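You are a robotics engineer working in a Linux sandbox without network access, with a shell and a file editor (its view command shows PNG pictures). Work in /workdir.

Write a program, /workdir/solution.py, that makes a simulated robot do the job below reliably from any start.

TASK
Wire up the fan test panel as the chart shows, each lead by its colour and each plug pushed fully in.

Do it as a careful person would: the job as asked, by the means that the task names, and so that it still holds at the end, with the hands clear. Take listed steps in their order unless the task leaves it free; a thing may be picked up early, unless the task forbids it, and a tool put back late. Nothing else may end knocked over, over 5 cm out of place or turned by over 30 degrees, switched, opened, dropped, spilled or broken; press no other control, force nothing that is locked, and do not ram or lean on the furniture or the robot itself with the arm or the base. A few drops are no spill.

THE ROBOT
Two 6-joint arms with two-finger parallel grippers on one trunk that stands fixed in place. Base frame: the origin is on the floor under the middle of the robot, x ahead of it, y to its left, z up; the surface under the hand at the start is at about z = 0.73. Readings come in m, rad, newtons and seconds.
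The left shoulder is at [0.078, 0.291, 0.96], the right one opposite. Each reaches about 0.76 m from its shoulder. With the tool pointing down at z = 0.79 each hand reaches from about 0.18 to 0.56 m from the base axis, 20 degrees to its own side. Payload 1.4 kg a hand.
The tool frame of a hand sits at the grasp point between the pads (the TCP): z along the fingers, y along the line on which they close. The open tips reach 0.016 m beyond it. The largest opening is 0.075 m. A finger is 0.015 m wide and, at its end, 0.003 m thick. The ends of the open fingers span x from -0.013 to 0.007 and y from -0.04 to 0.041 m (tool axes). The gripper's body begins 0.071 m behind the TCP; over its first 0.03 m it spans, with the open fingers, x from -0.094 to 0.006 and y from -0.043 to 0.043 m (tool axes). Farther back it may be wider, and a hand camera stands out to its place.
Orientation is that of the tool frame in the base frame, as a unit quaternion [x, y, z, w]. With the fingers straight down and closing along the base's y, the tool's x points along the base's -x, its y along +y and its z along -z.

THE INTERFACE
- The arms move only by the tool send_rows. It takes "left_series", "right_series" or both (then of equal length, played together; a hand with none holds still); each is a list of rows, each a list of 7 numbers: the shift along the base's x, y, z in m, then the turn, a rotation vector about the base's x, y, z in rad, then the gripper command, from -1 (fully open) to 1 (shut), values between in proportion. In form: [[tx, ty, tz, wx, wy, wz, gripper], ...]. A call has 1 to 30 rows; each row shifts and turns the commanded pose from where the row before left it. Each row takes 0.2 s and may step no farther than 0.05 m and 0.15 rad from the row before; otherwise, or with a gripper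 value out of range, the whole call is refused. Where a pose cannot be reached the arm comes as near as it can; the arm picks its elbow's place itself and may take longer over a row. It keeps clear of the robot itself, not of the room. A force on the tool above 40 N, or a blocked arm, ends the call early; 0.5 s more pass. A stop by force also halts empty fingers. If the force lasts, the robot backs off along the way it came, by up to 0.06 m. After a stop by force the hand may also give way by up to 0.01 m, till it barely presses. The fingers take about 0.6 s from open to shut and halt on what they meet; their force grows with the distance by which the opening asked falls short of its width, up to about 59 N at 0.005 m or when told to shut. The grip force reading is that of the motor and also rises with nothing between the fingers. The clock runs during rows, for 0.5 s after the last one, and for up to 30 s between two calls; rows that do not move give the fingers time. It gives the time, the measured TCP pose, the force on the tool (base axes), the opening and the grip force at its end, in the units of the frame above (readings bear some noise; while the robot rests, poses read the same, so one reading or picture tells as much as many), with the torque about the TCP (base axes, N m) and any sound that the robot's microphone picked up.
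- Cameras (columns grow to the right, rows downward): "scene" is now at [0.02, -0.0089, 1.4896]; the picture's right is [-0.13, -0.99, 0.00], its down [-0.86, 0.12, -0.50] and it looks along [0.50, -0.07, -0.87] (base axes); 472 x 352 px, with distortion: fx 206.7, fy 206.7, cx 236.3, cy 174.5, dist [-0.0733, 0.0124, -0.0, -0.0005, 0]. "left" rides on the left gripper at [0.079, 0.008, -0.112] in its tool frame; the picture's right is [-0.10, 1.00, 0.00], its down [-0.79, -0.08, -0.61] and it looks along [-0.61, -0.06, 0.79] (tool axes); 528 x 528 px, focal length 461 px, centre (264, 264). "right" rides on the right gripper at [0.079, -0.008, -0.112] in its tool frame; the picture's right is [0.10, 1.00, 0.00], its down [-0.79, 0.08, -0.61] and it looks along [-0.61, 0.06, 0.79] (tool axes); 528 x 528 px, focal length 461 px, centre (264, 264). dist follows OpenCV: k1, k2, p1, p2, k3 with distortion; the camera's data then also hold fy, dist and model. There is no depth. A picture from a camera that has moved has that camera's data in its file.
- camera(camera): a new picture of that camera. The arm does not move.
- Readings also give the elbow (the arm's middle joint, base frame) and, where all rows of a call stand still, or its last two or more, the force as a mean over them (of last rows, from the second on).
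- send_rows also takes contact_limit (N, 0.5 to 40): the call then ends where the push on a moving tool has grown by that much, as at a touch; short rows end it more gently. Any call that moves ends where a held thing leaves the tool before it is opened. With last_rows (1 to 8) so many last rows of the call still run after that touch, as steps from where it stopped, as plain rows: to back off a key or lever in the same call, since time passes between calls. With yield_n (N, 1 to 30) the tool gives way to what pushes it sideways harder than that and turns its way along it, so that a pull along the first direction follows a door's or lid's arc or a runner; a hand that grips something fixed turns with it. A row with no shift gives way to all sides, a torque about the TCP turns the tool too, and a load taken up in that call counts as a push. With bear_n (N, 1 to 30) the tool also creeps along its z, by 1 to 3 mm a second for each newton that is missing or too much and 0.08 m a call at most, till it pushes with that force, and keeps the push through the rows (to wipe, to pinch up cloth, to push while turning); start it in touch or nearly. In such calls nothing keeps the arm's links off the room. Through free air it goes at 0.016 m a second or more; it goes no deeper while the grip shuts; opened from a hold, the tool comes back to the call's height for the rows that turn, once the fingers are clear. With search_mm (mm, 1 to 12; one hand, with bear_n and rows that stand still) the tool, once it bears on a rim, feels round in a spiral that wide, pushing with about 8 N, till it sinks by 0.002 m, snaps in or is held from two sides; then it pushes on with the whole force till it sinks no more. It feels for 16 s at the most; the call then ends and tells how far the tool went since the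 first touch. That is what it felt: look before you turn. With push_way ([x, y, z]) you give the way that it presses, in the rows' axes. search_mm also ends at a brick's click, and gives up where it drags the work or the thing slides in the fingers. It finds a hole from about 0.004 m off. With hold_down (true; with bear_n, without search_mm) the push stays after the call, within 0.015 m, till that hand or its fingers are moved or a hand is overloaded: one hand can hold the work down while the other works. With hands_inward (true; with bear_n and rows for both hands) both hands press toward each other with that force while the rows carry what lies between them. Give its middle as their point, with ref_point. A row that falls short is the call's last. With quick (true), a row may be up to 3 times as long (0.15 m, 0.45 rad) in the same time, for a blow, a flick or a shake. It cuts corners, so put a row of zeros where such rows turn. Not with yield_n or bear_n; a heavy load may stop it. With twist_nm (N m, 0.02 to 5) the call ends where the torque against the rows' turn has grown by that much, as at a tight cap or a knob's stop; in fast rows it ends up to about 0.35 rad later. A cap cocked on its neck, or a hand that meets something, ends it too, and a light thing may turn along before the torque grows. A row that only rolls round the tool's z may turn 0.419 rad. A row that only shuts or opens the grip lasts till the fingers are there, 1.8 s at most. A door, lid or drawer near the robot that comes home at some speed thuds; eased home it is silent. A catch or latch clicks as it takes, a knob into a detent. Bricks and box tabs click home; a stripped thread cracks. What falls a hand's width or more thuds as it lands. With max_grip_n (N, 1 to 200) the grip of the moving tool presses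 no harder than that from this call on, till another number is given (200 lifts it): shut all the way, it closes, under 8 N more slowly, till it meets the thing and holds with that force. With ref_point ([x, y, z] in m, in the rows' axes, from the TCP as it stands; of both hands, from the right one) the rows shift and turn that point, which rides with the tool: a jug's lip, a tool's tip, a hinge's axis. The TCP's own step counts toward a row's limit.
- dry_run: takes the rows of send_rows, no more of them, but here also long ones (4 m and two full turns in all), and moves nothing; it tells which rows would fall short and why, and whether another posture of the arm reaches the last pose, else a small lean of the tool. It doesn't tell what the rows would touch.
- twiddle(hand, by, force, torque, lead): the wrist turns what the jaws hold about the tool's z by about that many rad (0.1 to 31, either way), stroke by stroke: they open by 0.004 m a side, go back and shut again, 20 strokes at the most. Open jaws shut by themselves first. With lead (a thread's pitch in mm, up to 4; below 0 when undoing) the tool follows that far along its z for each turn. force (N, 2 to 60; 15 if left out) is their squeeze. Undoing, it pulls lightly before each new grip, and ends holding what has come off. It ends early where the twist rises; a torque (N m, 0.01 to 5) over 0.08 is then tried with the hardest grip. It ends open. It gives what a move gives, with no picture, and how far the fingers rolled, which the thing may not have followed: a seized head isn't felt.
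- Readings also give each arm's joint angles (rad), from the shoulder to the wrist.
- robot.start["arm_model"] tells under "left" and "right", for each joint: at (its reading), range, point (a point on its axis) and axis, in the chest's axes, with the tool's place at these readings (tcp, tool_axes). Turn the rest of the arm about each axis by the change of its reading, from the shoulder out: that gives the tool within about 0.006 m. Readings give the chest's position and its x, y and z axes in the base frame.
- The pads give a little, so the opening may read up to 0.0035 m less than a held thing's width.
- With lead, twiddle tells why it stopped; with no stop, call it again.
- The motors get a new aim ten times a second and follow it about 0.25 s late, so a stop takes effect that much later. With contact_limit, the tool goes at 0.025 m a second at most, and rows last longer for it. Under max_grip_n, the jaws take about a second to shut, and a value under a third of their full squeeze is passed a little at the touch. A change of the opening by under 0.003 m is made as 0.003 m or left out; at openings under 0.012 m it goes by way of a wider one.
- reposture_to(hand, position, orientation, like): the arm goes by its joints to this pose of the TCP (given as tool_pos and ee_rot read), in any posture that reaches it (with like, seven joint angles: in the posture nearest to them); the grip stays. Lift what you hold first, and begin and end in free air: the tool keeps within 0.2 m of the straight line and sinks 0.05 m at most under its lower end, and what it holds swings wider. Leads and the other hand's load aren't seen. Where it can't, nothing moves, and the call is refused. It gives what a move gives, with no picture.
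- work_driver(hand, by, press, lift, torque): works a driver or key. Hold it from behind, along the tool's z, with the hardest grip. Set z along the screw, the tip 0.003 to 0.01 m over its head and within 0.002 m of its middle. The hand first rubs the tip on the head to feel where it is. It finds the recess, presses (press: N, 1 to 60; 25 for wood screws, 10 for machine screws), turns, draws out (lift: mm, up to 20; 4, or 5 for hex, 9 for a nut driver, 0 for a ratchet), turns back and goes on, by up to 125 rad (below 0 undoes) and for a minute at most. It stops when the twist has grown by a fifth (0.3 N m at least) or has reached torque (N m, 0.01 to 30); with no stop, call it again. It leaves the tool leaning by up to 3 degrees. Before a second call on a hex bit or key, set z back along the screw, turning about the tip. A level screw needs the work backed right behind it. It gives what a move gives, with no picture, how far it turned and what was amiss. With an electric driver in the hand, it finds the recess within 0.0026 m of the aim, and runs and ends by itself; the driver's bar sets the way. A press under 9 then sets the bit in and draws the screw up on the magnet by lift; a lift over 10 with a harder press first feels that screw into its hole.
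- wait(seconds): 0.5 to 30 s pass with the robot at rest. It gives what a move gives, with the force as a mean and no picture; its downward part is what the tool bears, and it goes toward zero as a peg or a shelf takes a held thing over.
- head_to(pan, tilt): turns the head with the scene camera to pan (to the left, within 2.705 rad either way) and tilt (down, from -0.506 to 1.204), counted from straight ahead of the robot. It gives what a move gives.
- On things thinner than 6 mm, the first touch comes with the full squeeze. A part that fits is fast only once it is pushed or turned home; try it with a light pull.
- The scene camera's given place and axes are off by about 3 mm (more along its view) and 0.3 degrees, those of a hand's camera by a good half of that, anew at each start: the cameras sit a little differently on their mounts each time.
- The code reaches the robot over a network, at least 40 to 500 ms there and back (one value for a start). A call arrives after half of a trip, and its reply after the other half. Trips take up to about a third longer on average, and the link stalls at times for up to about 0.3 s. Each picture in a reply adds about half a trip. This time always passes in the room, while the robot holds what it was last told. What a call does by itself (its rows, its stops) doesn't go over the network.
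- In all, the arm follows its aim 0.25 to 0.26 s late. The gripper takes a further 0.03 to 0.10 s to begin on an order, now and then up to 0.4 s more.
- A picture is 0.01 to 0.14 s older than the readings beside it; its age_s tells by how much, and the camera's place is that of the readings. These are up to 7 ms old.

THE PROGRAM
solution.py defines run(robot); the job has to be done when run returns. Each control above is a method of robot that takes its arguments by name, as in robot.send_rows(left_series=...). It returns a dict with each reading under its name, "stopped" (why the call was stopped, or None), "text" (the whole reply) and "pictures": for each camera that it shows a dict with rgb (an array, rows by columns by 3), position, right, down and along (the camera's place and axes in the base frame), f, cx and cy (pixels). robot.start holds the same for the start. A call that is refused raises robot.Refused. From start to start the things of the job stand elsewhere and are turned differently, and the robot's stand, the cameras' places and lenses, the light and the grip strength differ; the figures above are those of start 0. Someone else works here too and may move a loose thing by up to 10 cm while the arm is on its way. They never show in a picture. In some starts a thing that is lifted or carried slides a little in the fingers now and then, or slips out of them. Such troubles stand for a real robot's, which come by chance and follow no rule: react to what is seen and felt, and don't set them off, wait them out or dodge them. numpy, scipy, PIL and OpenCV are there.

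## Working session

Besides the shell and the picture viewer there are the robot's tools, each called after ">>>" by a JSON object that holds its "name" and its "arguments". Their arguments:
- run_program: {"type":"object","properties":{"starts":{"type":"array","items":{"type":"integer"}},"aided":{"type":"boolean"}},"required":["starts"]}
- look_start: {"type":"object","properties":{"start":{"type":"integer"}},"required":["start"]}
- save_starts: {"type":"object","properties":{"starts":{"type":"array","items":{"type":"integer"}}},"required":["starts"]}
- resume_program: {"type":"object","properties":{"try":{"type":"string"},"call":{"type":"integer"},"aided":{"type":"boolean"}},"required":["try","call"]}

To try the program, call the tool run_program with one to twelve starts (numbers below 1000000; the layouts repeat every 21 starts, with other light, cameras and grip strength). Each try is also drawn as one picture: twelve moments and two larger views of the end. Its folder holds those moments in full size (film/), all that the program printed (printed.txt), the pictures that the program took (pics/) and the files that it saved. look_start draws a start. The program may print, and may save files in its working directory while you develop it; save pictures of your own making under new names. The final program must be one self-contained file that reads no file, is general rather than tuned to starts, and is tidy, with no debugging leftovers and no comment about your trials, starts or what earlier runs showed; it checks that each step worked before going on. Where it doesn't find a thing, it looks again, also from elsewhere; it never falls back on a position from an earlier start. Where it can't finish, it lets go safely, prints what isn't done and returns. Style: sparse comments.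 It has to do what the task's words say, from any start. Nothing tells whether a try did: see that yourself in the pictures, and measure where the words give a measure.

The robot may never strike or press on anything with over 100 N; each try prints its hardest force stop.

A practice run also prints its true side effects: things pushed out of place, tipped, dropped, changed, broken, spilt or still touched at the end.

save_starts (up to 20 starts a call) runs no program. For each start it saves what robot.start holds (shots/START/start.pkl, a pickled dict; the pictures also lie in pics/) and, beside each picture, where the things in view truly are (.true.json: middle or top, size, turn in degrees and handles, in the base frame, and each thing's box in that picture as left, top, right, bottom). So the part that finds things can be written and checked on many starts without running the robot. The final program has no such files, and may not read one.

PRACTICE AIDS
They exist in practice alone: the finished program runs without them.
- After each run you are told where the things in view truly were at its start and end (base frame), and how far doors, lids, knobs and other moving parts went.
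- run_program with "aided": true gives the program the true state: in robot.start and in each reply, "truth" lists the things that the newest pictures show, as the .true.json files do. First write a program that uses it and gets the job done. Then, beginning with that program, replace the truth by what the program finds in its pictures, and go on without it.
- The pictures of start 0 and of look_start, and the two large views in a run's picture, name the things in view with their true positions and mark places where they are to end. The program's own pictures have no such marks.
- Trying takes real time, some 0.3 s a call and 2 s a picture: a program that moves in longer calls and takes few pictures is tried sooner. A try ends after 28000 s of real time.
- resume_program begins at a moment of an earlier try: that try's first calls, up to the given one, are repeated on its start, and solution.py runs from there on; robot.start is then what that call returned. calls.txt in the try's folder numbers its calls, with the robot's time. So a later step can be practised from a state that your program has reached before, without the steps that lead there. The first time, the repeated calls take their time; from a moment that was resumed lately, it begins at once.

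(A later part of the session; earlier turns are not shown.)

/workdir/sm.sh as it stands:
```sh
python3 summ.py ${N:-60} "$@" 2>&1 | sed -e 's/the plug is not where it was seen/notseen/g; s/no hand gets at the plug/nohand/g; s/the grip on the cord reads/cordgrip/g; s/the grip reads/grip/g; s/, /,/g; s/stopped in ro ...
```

View /workdir/v/a.png

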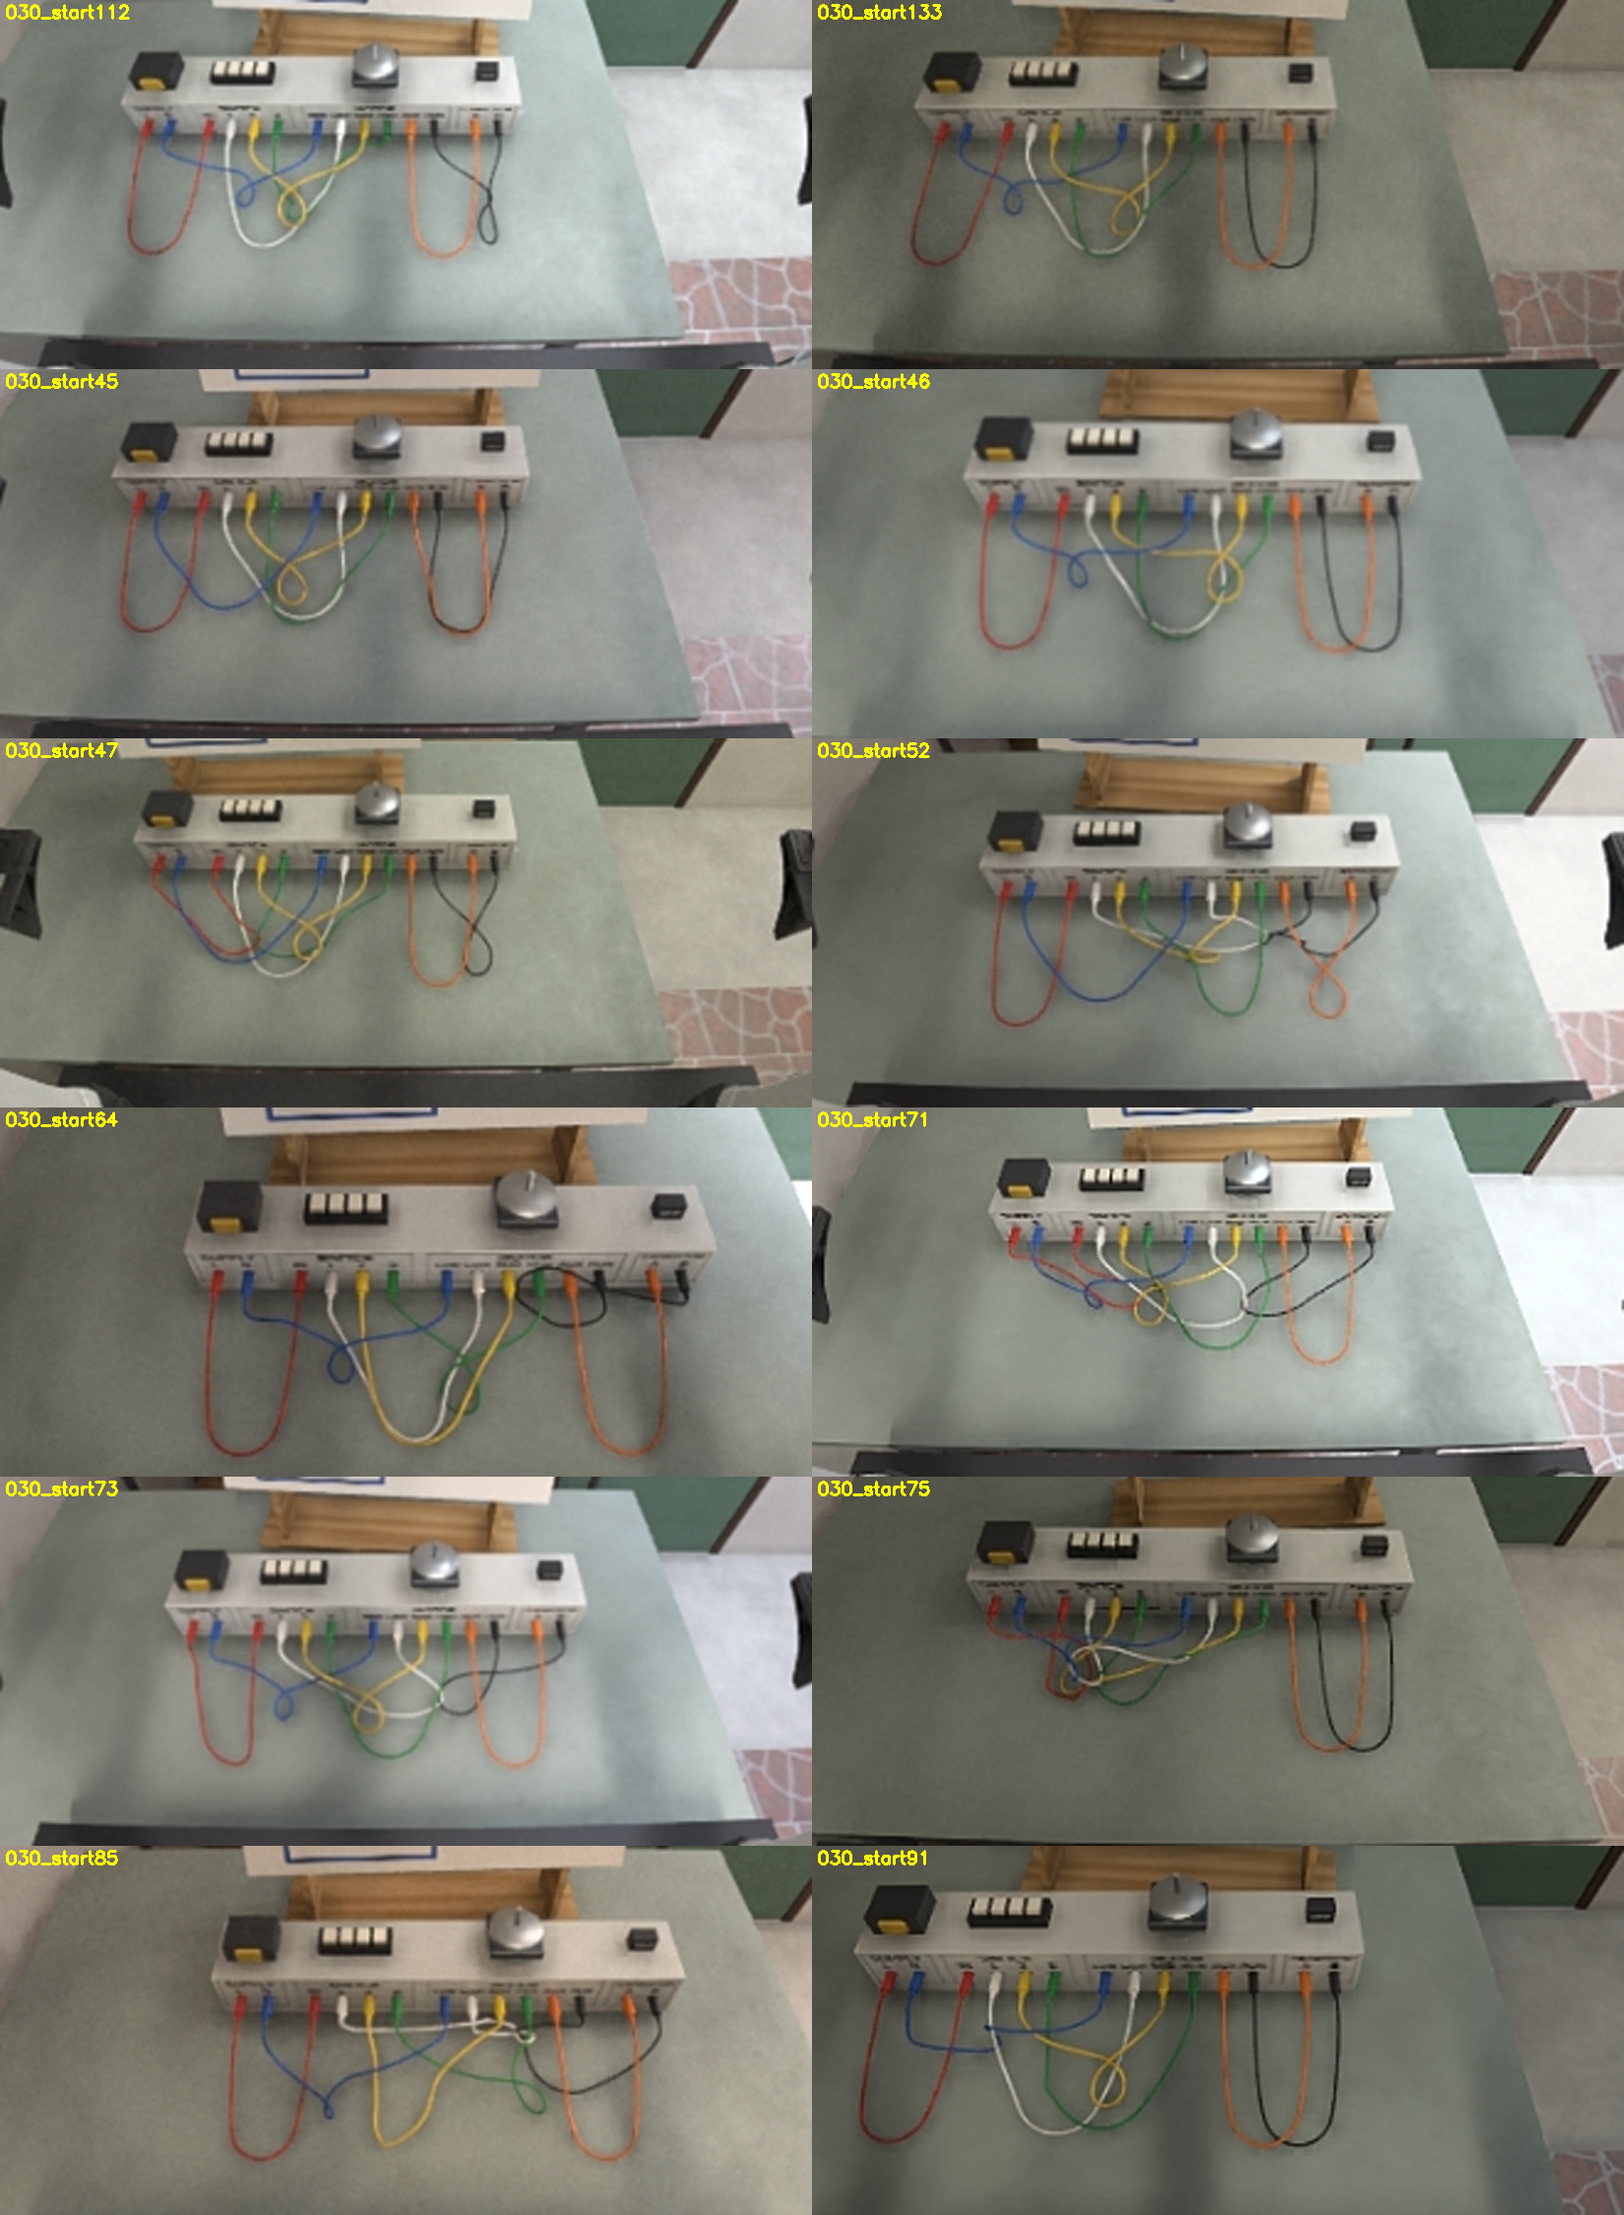

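```bash
cd /workdir && N=900 sh sm.sh $(cd runs; ls -d 030_*) 2>&1 | cut -c1-900
```

```text
030_start112 white black green red yellow blue orange ::  #15 white[-70,-88] t s =>1|#37 white[-74,-162] t s s s s s s =>LOW|#74 black[-71,-58] slid t s =>RUN|#103 black[-73,-111] slid t s =>B|#129 green[-91,75] t s =>HIGH|#151 green[-43,150]C !cordgrip 0.0 mm|#163 green[-40,152]C moveC[-70,80]|#182 green[-169,107] !notseen|#190 green[-180,136] t t s =>3|#230 red[-142,225] t s =>IN|#253 red[-139,303] slid t slid t s s s =>L|#303 yellow[-89,410] t s s s =>2|#332 yellow[-96,338] t =>MID|#368 blue[-100,-256] hoist[-100,-135] t s s =>COM|#404 blue[-110,-178] t s s =>N|#433 orange[10,-395] t s =>AUX|#460 orange[-28,-450] t s =>A 18
030_start133 red white blue black orange green yellow ::  #15 red[-143,283] t s =>L|#38 red[-127,197]C moveC[-150,260]|#54 red[-137,228]C moveC[-150,300]|#70 red[-138,282] t s =>IN|#92 white[-70,-88] t s =>1|#113 white[-74,-162] slid t =>LOW|#139 blue[-99,-258] t s =>COM|#166 blue[-93,-182] t s =>N|#194 black[-74,-120] t s =>B|#218 black[-72,-52] t s =>RUN|#243 orange[9,-396] t s =>AUX|#271 orange[-25,-454] t s =>A|#298 green[-98,78] t slid t =>HIGH|#335 green[-68,202]C moveC[-90,60]|#351 green[-44,124]C !stopped in row 7 (left hand): the held thing lef|#365 green[-83,111]C moveC[-90,60]|#384 green[-76,73] t s =>3|#411 yellow[-91,411] t s =>2|#436 yellow[-96,339] t s =>MID 20
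030_start45 black white green yellow red blue orange ::  #15 black[-49,-52] t s =>B|#40 black[-50,8] t s =>RUN|#70 white[-117,-104] t s =>1|#97 white[-105,-172] t s =>LOW|#121 green[-100,69] t s =>HIGH|#147 green[-83,152] t s =>3|#172 yellow[-58,406] t s =>2|#193 yellow[-6,338] slid t s =>MID|#227 red[-77,214] t s =>IN|#245 red[-68,281] t s =>L|#273 blue[-156,-219]C moveC[-130,-40]|#293 blue[-165,-31] slid hoist[-100,265] !the plug has turned in the fingers|#326 blue[-90,254] t s s =>N|#351 blue[-115,179] t s =>COM|#373 orange[-44,-261] t s =>AUX|#396 orange[-47,-332] t s =>A 17
030_start46 black white green red yellow blue orange ::  #15 black[-91,-55] t s =>B|#44 black[-68,16] t =>RUN|#77 white[-104,-94] slid t =>1|#96 white[-91,-158] slid t s =>LOW|#123 green[-74,74] t s =>HIGH|#151 green[-55,148]C moveC[-70,60]|#167 green[-13,101] t =>3|#188 red[-75,252] t s =>L|#206 red[-107,191] t s =>IN|#226 yellow[-135,399] t s =>2|#257 yellow[-153,334] t s =>MID|#285 blue[-118,-286] hoist[-100,-115] t s =>COM|#329 blue[-103,-230] t s =>N|#354 orange[-111,-345] t =>AUX|#379 orange[-132,-415] t s =>A 16
030_start47 black red white green yellow blue orange ::  #15 black[-66,68] t s =>RUN|#47 black[-74,3] t s =>B|#76 red[-164,180] t s =>L|#97 red[-176,107] !FORCEl|#105 red[-177,107]C moveC[-110,120]|#122 red[-116,102] t s =>IN|#143 white[-105,-59] t s =>1|#164 white[-73,-133] t s =>LOW|#187 green[-56,222] t s =>3|#209 green[-23,169]C moveC[-90,-100] !the lead is caught|#232 green[-199,97]C !cordgrip 0.0 mm|#244 green[-184,112] move[-150,-40]|#259 green[-148,-25] t s =>HIGH|#284 yellow[-145,387] slid t slid !the pin is not where it seems to be|#315 yellow[-78,109]C moveC[-110,60]|#332 yellow[-100,70] t s =>2|#354 yellow[-133,290] t s =>MID|#382 blue[-117,-221] hoist[-100,285] t s =>N|#432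 blue[-49,239] t s =>COM|#459 orange[-138,-335] t s s s =>AUX|#487 orange[-149,-408] slid t s s s =>A 22
030_start52 red white black green yellow blue orange ::  #15 red[-86,271] t s =>L|#36 red[-42,209] t s =>IN|#62 white[-100,-87] t s =>1|#89 white[-103,-161] t s =>LOW|#114 black[-88,-94] slid t s =>B|#136 black[-9,-93] !grip 0.0 mm|#148 black[-11,-93]C moveC[-70,-20]|#165 black[-101,26] t s =>RUN|#191 green[-69,136] t s s =>3|#211 green[-59,70]C moveC[-110,-140]|#228 green[-129,-175] t =>HIGH|#249 yellow[-45,389] t s =>2|#273 yellow[-56,310]C !the cord is not where it was seen|#281 yellow[-57,310]C moveC[-70,240]|#299 yellow[-139,297] t s =>MID|#331 blue[-83,-258]C moveC[-90,-160]|#349 blue[-84,-188]C moveC[-90,-80]|#367 blue[-75,-63] hoist[-100,145] t s =>COM|#412 blue[-116,147] t s =>N|#468 orange[58,-390] t s =>A|#515 orange[61,-459] t s =>AUX 22
030_start64 white black green red yellow blue orange ::  #15 white[-70,-87] t s =>1|#43 white[-69,-158] !grip 0.0 mm|#56 white[-66,-155]C moveC[-70,0]|#73 white[-78,-19] t s =>LOW|#115 black[-85,-113] t s =>B|#137 black[-10,-55]C !the cord is not where it was seen|#155 black[-12,-53]C moveC[-70,-60] !the lead is caught|#172 black[-144,-90]C moveC[-110,-220]|#189 black[-79,-200] t s s s =>RUN|#212 green[-37,211] t t s =>3|#251 green[-36,146]C moveC[-70,40]|#274 green[-34,143]C !cordgrip 0.0 mm|#288 green[-34,144]C moveC[-70,20]|#305 green[-44,22] slid t s =>HIGH|#329 red[-52,247] t s =>IN|#347 red[-53,316] t s =>L|#369 yellow[-5,396] t s =>MID|#409 yellow[-130,322] t s =>2|#442 blue[-147,-252] hoist[-100,45] !the lead is caught|#467 blue[-140,-225]C moveC[-110,-100]|#485 blue[-107,-110] hoist[-100,45] t s =>COM|#527 blue[-174,-179] t s =>N|#562 orange[-43,-354] t s =>AUX|#585 orange[-27,-
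030_start71 black red white green yellow blue orange ::  #15 black[-44,0] t s s =>B|#40 black[-77,66] t s =>RUN|#71 red[-82,262] t s =>L|#90 red[-108,200] t s =>IN|#112 white[-58,-89] t s =>1|#138 white[-86,-233] t s =>LOW|#170 green[-156,71]C moveC[-150,120]|#187 green[-163,155] t =>3|#210 green[-41,-144]C !the cord is not where it was seen|#218 green[-41,-144]C moveC[-130,-120]|#235 green[-99,-65]C moveC[-90,-40]|#251 green[-107,-84] t s =>HIGH|#277 yellow[-98,430] t s =>2|#300 yellow[-77,359] t s =>MID|#330 blue[-122,-263] hoist[-100,-35] t t =>COM|#383 blue[-167,-168] t s =>N|#413 orange[-8,-377] t s =>AUX|#438 orange[4,-444] slid t =>A 19
030_start73 red white blue black orange green yellow ::  #15 red[-86,271] t s =>L|#39 red[-41,209] t s =>IN|#63 white[-100,-87] t =>1|#87 white[-104,-162] t s =>LOW|#111 blue[-84,-258] t s =>COM|#138 blue[-91,-192] t s =>N|#165 black[-92,-83] t s =>B|#188 black[-13,-80] t s =>RUN|#219 orange[55,-390] t s =>AUX|#250 orange[47,-455] slid t s =>A|#272 green[-61,67]C moveC[-70,-20]|#289 green[-62,-19] t s =>HIGH|#312 green[-70,145]C moveC[-90,-20]|#328 green[-82,-5] t s =>3|#353 yellow[-45,389] t s =>2|#376 yellow[-57,312]C !the cord is not where it was seen|#386 yellow[-57,312]C moveC[-90,240] !the lead is caught|#407 yellow[-37,323] moveC[-90,0] !the lead is caught|#429 yellow[-107,352] t s =>MID 20
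030_start75 black white green yellow red blue orange ::  #15 black[-50,-2] slid t s s s =>B|#46 black[-79,50] t s =>RUN|#71 white[-88,-78] t s =>1|#97 white[-54,-166] t s =>LOW|#134 green[-143,59] t s =>HIGH|#161 green[-105,162] t s =>3|#195 yellow[-133,315] t s =>2|#231 yellow[-56,229]C moveC[-150,120]|#248 yellow[-131,143]C moveC[-90,20]|#265 yellow[-80,18] !the pin is not where it seems to be|#286 yellow[-91,-74]C moveC[-130,20]|#303 yellow[-115,14] t s =>MID|#348 red[-96,184] !grip 0.0 mm|#358 red[-118,196] t s =>L|#377 red[-79,146]C moveC[-70,200]|#399 red[-290,58] t s s =>IN|#439 blue[-171,-163] t s =>COM|#466 blue[-95,-106] !the lead is caught|#480 blue[-104,-78] t s =>N|#512 orange[-50,-388] t s =>AUX|#536 orange[-13,-450] t s s =>A 22
030_start85 white black green red yellow blue orange ::  #15 white[-70,-87] t s =>1|#48 white[-69,-158] !grip 0.0 mm|#61 white[-26,-125] !grip 0.0 mm|#71 white[-23,-126] t s =>LOW|#93 black[-28,-91] t s s s =>B|#120 black[-39,61] t s =>RUN|#153 green[-34,143] !grip 2.2 mm|#165 green[-37,210]C moveC[-90,100]|#184 green[-87,103] t s =>3|#220 green[-70,147] t s s s =>HIGH|#248 red[-52,247] t s =>IN|#269 red[-53,315] t s =>L|#290 yellow[-4,396] t s s s s s s =>MID(no snap)|#345 again MID 0.002 s s s s s s slid !the plug does not go home|#370 yellow[-98,-89]C moveC[-110,40]|#386 yellow[-107,36] t s =>MID|#412 yellow[-141,318] t s s s =>2|#441 blue[-184,-323] hoist[-100,45] t s =>COM|#479 blue[-116,116]C moveC[-70,240] !the lead is caught|#504 blue[-133,142] t s =>N|#532 orange[-43,-354] t s =>AUX|#556 orange[-28,-426] t s =>A 23
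030_start91 white black green red yellow blue orange ::  #15 white[-70,-88] t s =>1|#36 white[-74,-162] t s =>LOW|#58 black[-76,-121] t s =>B|#82 black[-72,-51] t s =>RUN|#106 green[-91,75] t s =>HIGH|#133 green[-40,150]C moveC[-70,60]|#152 green[-68,112] t s =>3|#176 red[-144,223] t s =>IN|#196 red[-139,303] t =>L|#218 yellow[-92,411] t s =>2|#245 yellow[-98,337] t s s =>MID|#281 blue[-100,-258] hoist[-100,-135] t s =>COM|#319 blue[-75,-211]C moveC[-70,-60]|#338 blue[-83,-72] t s =>N|#363 orange[9,-395] slid t s =>AUX|#387 orange[-25,-454] t s =>A 17
```

```bash
cd /workdir && ls runs/030_start45 && for r in $(cd runs; ls -d 030_*); do echo -n "$r: "; grep -ih "gap" runs/$r/printed.txt runs/$r/*.txt 2>/dev/null | tail -3 | cut -c1-150 | tr '\n' '|'; echo; done | cut -c1-400; cat build.py; python3 build.py final && wc -l solution.py && python3 undefined.py
```

```text
calls.txt
film
film.png
log.pkl
notes.txt
pics
printed.txt
shown.pkl
solution.py
030_start112: gaps {'3': np.float64(-1.4), 'LOW': np.float64(0.5), 'MID': np.float64(0.3), 'HIGH': np.float64(-1.2)}|gaps {'HIGH': np.float64(-1.5), 'AUX': np.float64(0.3), 'RUN': np.float64(-1.0)}|gaps {'AUX': np.float64(-0.8), 'A': np.float64(-1.0), 'B': np.float64(-1.1)}|
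030_start133: gaps {'3': np.float64(-1.4), 'LOW': np.float64(0.6), 'MID': np.float64(0.7), 'HIGH': np.float64(-1.7)}|gaps {'HIGH': np.float64(-1.3), 'AUX': np.float64(0.4), 'RUN': np.float64(-0.9)}|gaps {'A': np.float64(0.1), 'B': np.float64(-0.9)}|
030_start45: gaps {'3': np.float64(-1.3), 'LOW': np.float64(0.3), 'MID': np.float64(0.2), 'HIGH': np.float64(-1.3)}|gaps {'HIGH': np.float64(-1.4), 'AUX': np.float64(0.2), 'RUN': np.float64(-1.2)}|gaps {'A': np.float64(0.6), 'B': np.float64(-1.0)}|
030_start46: gaps {'3': np.float64(-1.7), 'COM': np.float64(-2.1), 'LOW': np.float64(0.3), 'MID': np.float64(0.3), 'HIGH': np.float64(-1.4)}|gaps {'LOW': np.float64(0.2), 'HIGH': np.float64(-1.1), 'AUX': np.float64(0.1), 'RUN': np.float64(-0.8), 'B': np.float64(-1.1)}|gaps {'AUX': np.float64(0.2), 'A': np.float64(-1.1), 'B': np.float64(-1.0)}|
030_start47: gaps {'3': np.float64(-1.1), 'LOW': np.float64(0.4), 'MID': np.float64(0.6), 'HIGH': np.float64(-1.3)}|gaps {'HIGH': np.float64(0.1), 'AUX': np.float64(0.7), 'RUN': np.float64(-1.0)}|gaps {'A': np.float64(0.2), 'B': np.float64(-1.0)}|
030_start52: gaps {'3': np.float64(-0.4), 'COM': np.float64(-1.5), 'LOW': np.float64(0.3), 'MID': np.float64(0.1), 'HIGH': np.float64(-1.3), 'RUN': np.float64(-1.3|gaps {'LOW': np.float64(0.3), 'HIGH': np.float64(-1.3), 'AUX': np.float64(0.3), 'RUN': np.float64(-1.1), 'B': np.float64(-1.2)}|gaps {'AUX': np.float64(0.4), 'A': np.float64(0.3), 'B': np.float64(-0.8)}|
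030_start64: gaps {'COM': np.float64(-1.1), 'LOW': np.float64(0.5), 'MID': np.float64(0.3), 'HIGH': np.float64(0.1), 'RUN': np.float64(-1.0)}|gaps {'LOW': np.float64(0.4), 'HIGH': np.float64(0.4), 'AUX': np.float64(-0.4), 'RUN': np.float64(-1.1), 'B': np.float64(-1.2)}|gaps {'A': np.float64(0.1), 'B': np.float64(-0.9)}|
030_start71: gaps {'3': np.float64(-1.9), 'COM': np.float64(-2.0), 'LOW': np.float64(0.5), 'MID': np.float64(0.2), 'HIGH': np.float64(-1.7), 'RUN': np.float64(-1.2|gaps {'HIGH': np.float64(-1.2), 'AUX': np.float64(0.3), 'RUN': np.float64(-0.9)}|gaps {'A': np.float64(0.1), 'B': np.float64(-1.1)}|
030_start73: gaps {'3': np.float64(-0.5), 'COM': np.float64(-1.6), 'LOW': np.float64(0.3), 'MID': np.float64(0.5), 'HIGH': np.float64(-1.1), 'RUN': np.float64(-1.2|gaps {'LOW': np.float64(0.3), 'HIGH': np.float64(-1.2), 'AUX': np.float64(0.3), 'RUN': np.float64(-1.1), 'B': np.float64(-1.2)}|gaps {'AUX': np.float64(0.3), 'A': np.float64(0.4), 'B': np.float64(-1.1)}|
030_start75: gaps {'3': np.float64(-0.8), 'COM': np.float64(-0.1), 'LOW': np.float64(0.5), 'MID': np.float64(0.3), 'HIGH': np.float64(-1.9), 'RUN': np.float64(-1.3|gaps {'HIGH': np.float64(-1.2), 'AUX': np.float64(0.4), 'RUN': np.float64(-1.2)}|gaps {'A': np.float64(0.6), 'B': np.float64(-1.1)}|
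030_start85: gaps {'3': np.float64(-0.8), 'COM': np.float64(-1.0), 'LOW': np.float64(0.6), 'MID': np.float64(0.5)}|gaps {'COM': np.float64(-1.1), 'MID': np.float64(0.5), 'HIGH': np.float64(-1.2), 'AUX': np.float64(0.4), 'RUN': np.float64(-1.1), 'A': np.float64(0.4)|gaps {'RUN': np.float64(-0.8), 'A': np.float64(0.4), 'B': np.float64(-1.2)}|
030_start91: gaps {'3': np.float64(-1.1), 'LOW': np.float64(0.3), 'MID': np.float64(0.1), 'HIGH': np.float64(-1.4)}|gaps {'HIGH': np.float64(-1.8), 'AUX': np.float64(0.2), 'RUN': np.float64(-1.1)}|gaps {'A': np.float64(-1.4), 'B': np.float64(-1.0)}|
import sys,glob,re
def source(extra=()):
    return '\n\n'.join(open(f).read().strip('\n')+'\n' for f in sorted(glob.glob('/workdir/src/*.py'))+list(extra))
if __name__=='__main__':
    if sys.argv[1:]==['final']:
        s=''.join(l for l in source().splitlines(True) if not re.match(r'\s*(note|show)\(',l) and not l.rstrip().endswith('# dev'))
    else:
        s=source(sys.argv[1:])+open('/workdir/harness.py').read()
    compile(s,'solution.py','exec'); open('/workdir/solution.py','w').write(s); print(len(s.splitlines()),'lines')Traceback (most recent call last):
  File "/workdir/build.py", line 9, in <module>
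    compile(s,'solution.py','exec'); open('/workdir/solution.py','w').write(s); print(len(s.splitlines()),'lines')
    ~~~~~~~^^^^^^^^^^^^^^^^^^^^^^^^
  File "solution.py", line 1900
    if not free or self.steps > 8:
IndentationError: expected an indented block after 'except' statement on line 1898
```

```bash
cd /workdir && python3 build.py final && sed -n 1,520p solution.py
```

```text
Traceback (most recent call last):
  File "/workdir/build.py", line 9, in <module>
    compile(s,'solution.py','exec'); open('/workdir/solution.py','w').write(s); print(len(s.splitlines()),'lines')
    ~~~~~~~^^^^^^^^^^^^^^^^^^^^^^^^
  File "solution.py", line 1900
    if not free or self.steps > 8:
IndentationError: expected an indented block after 'except' statement on line 1898
```

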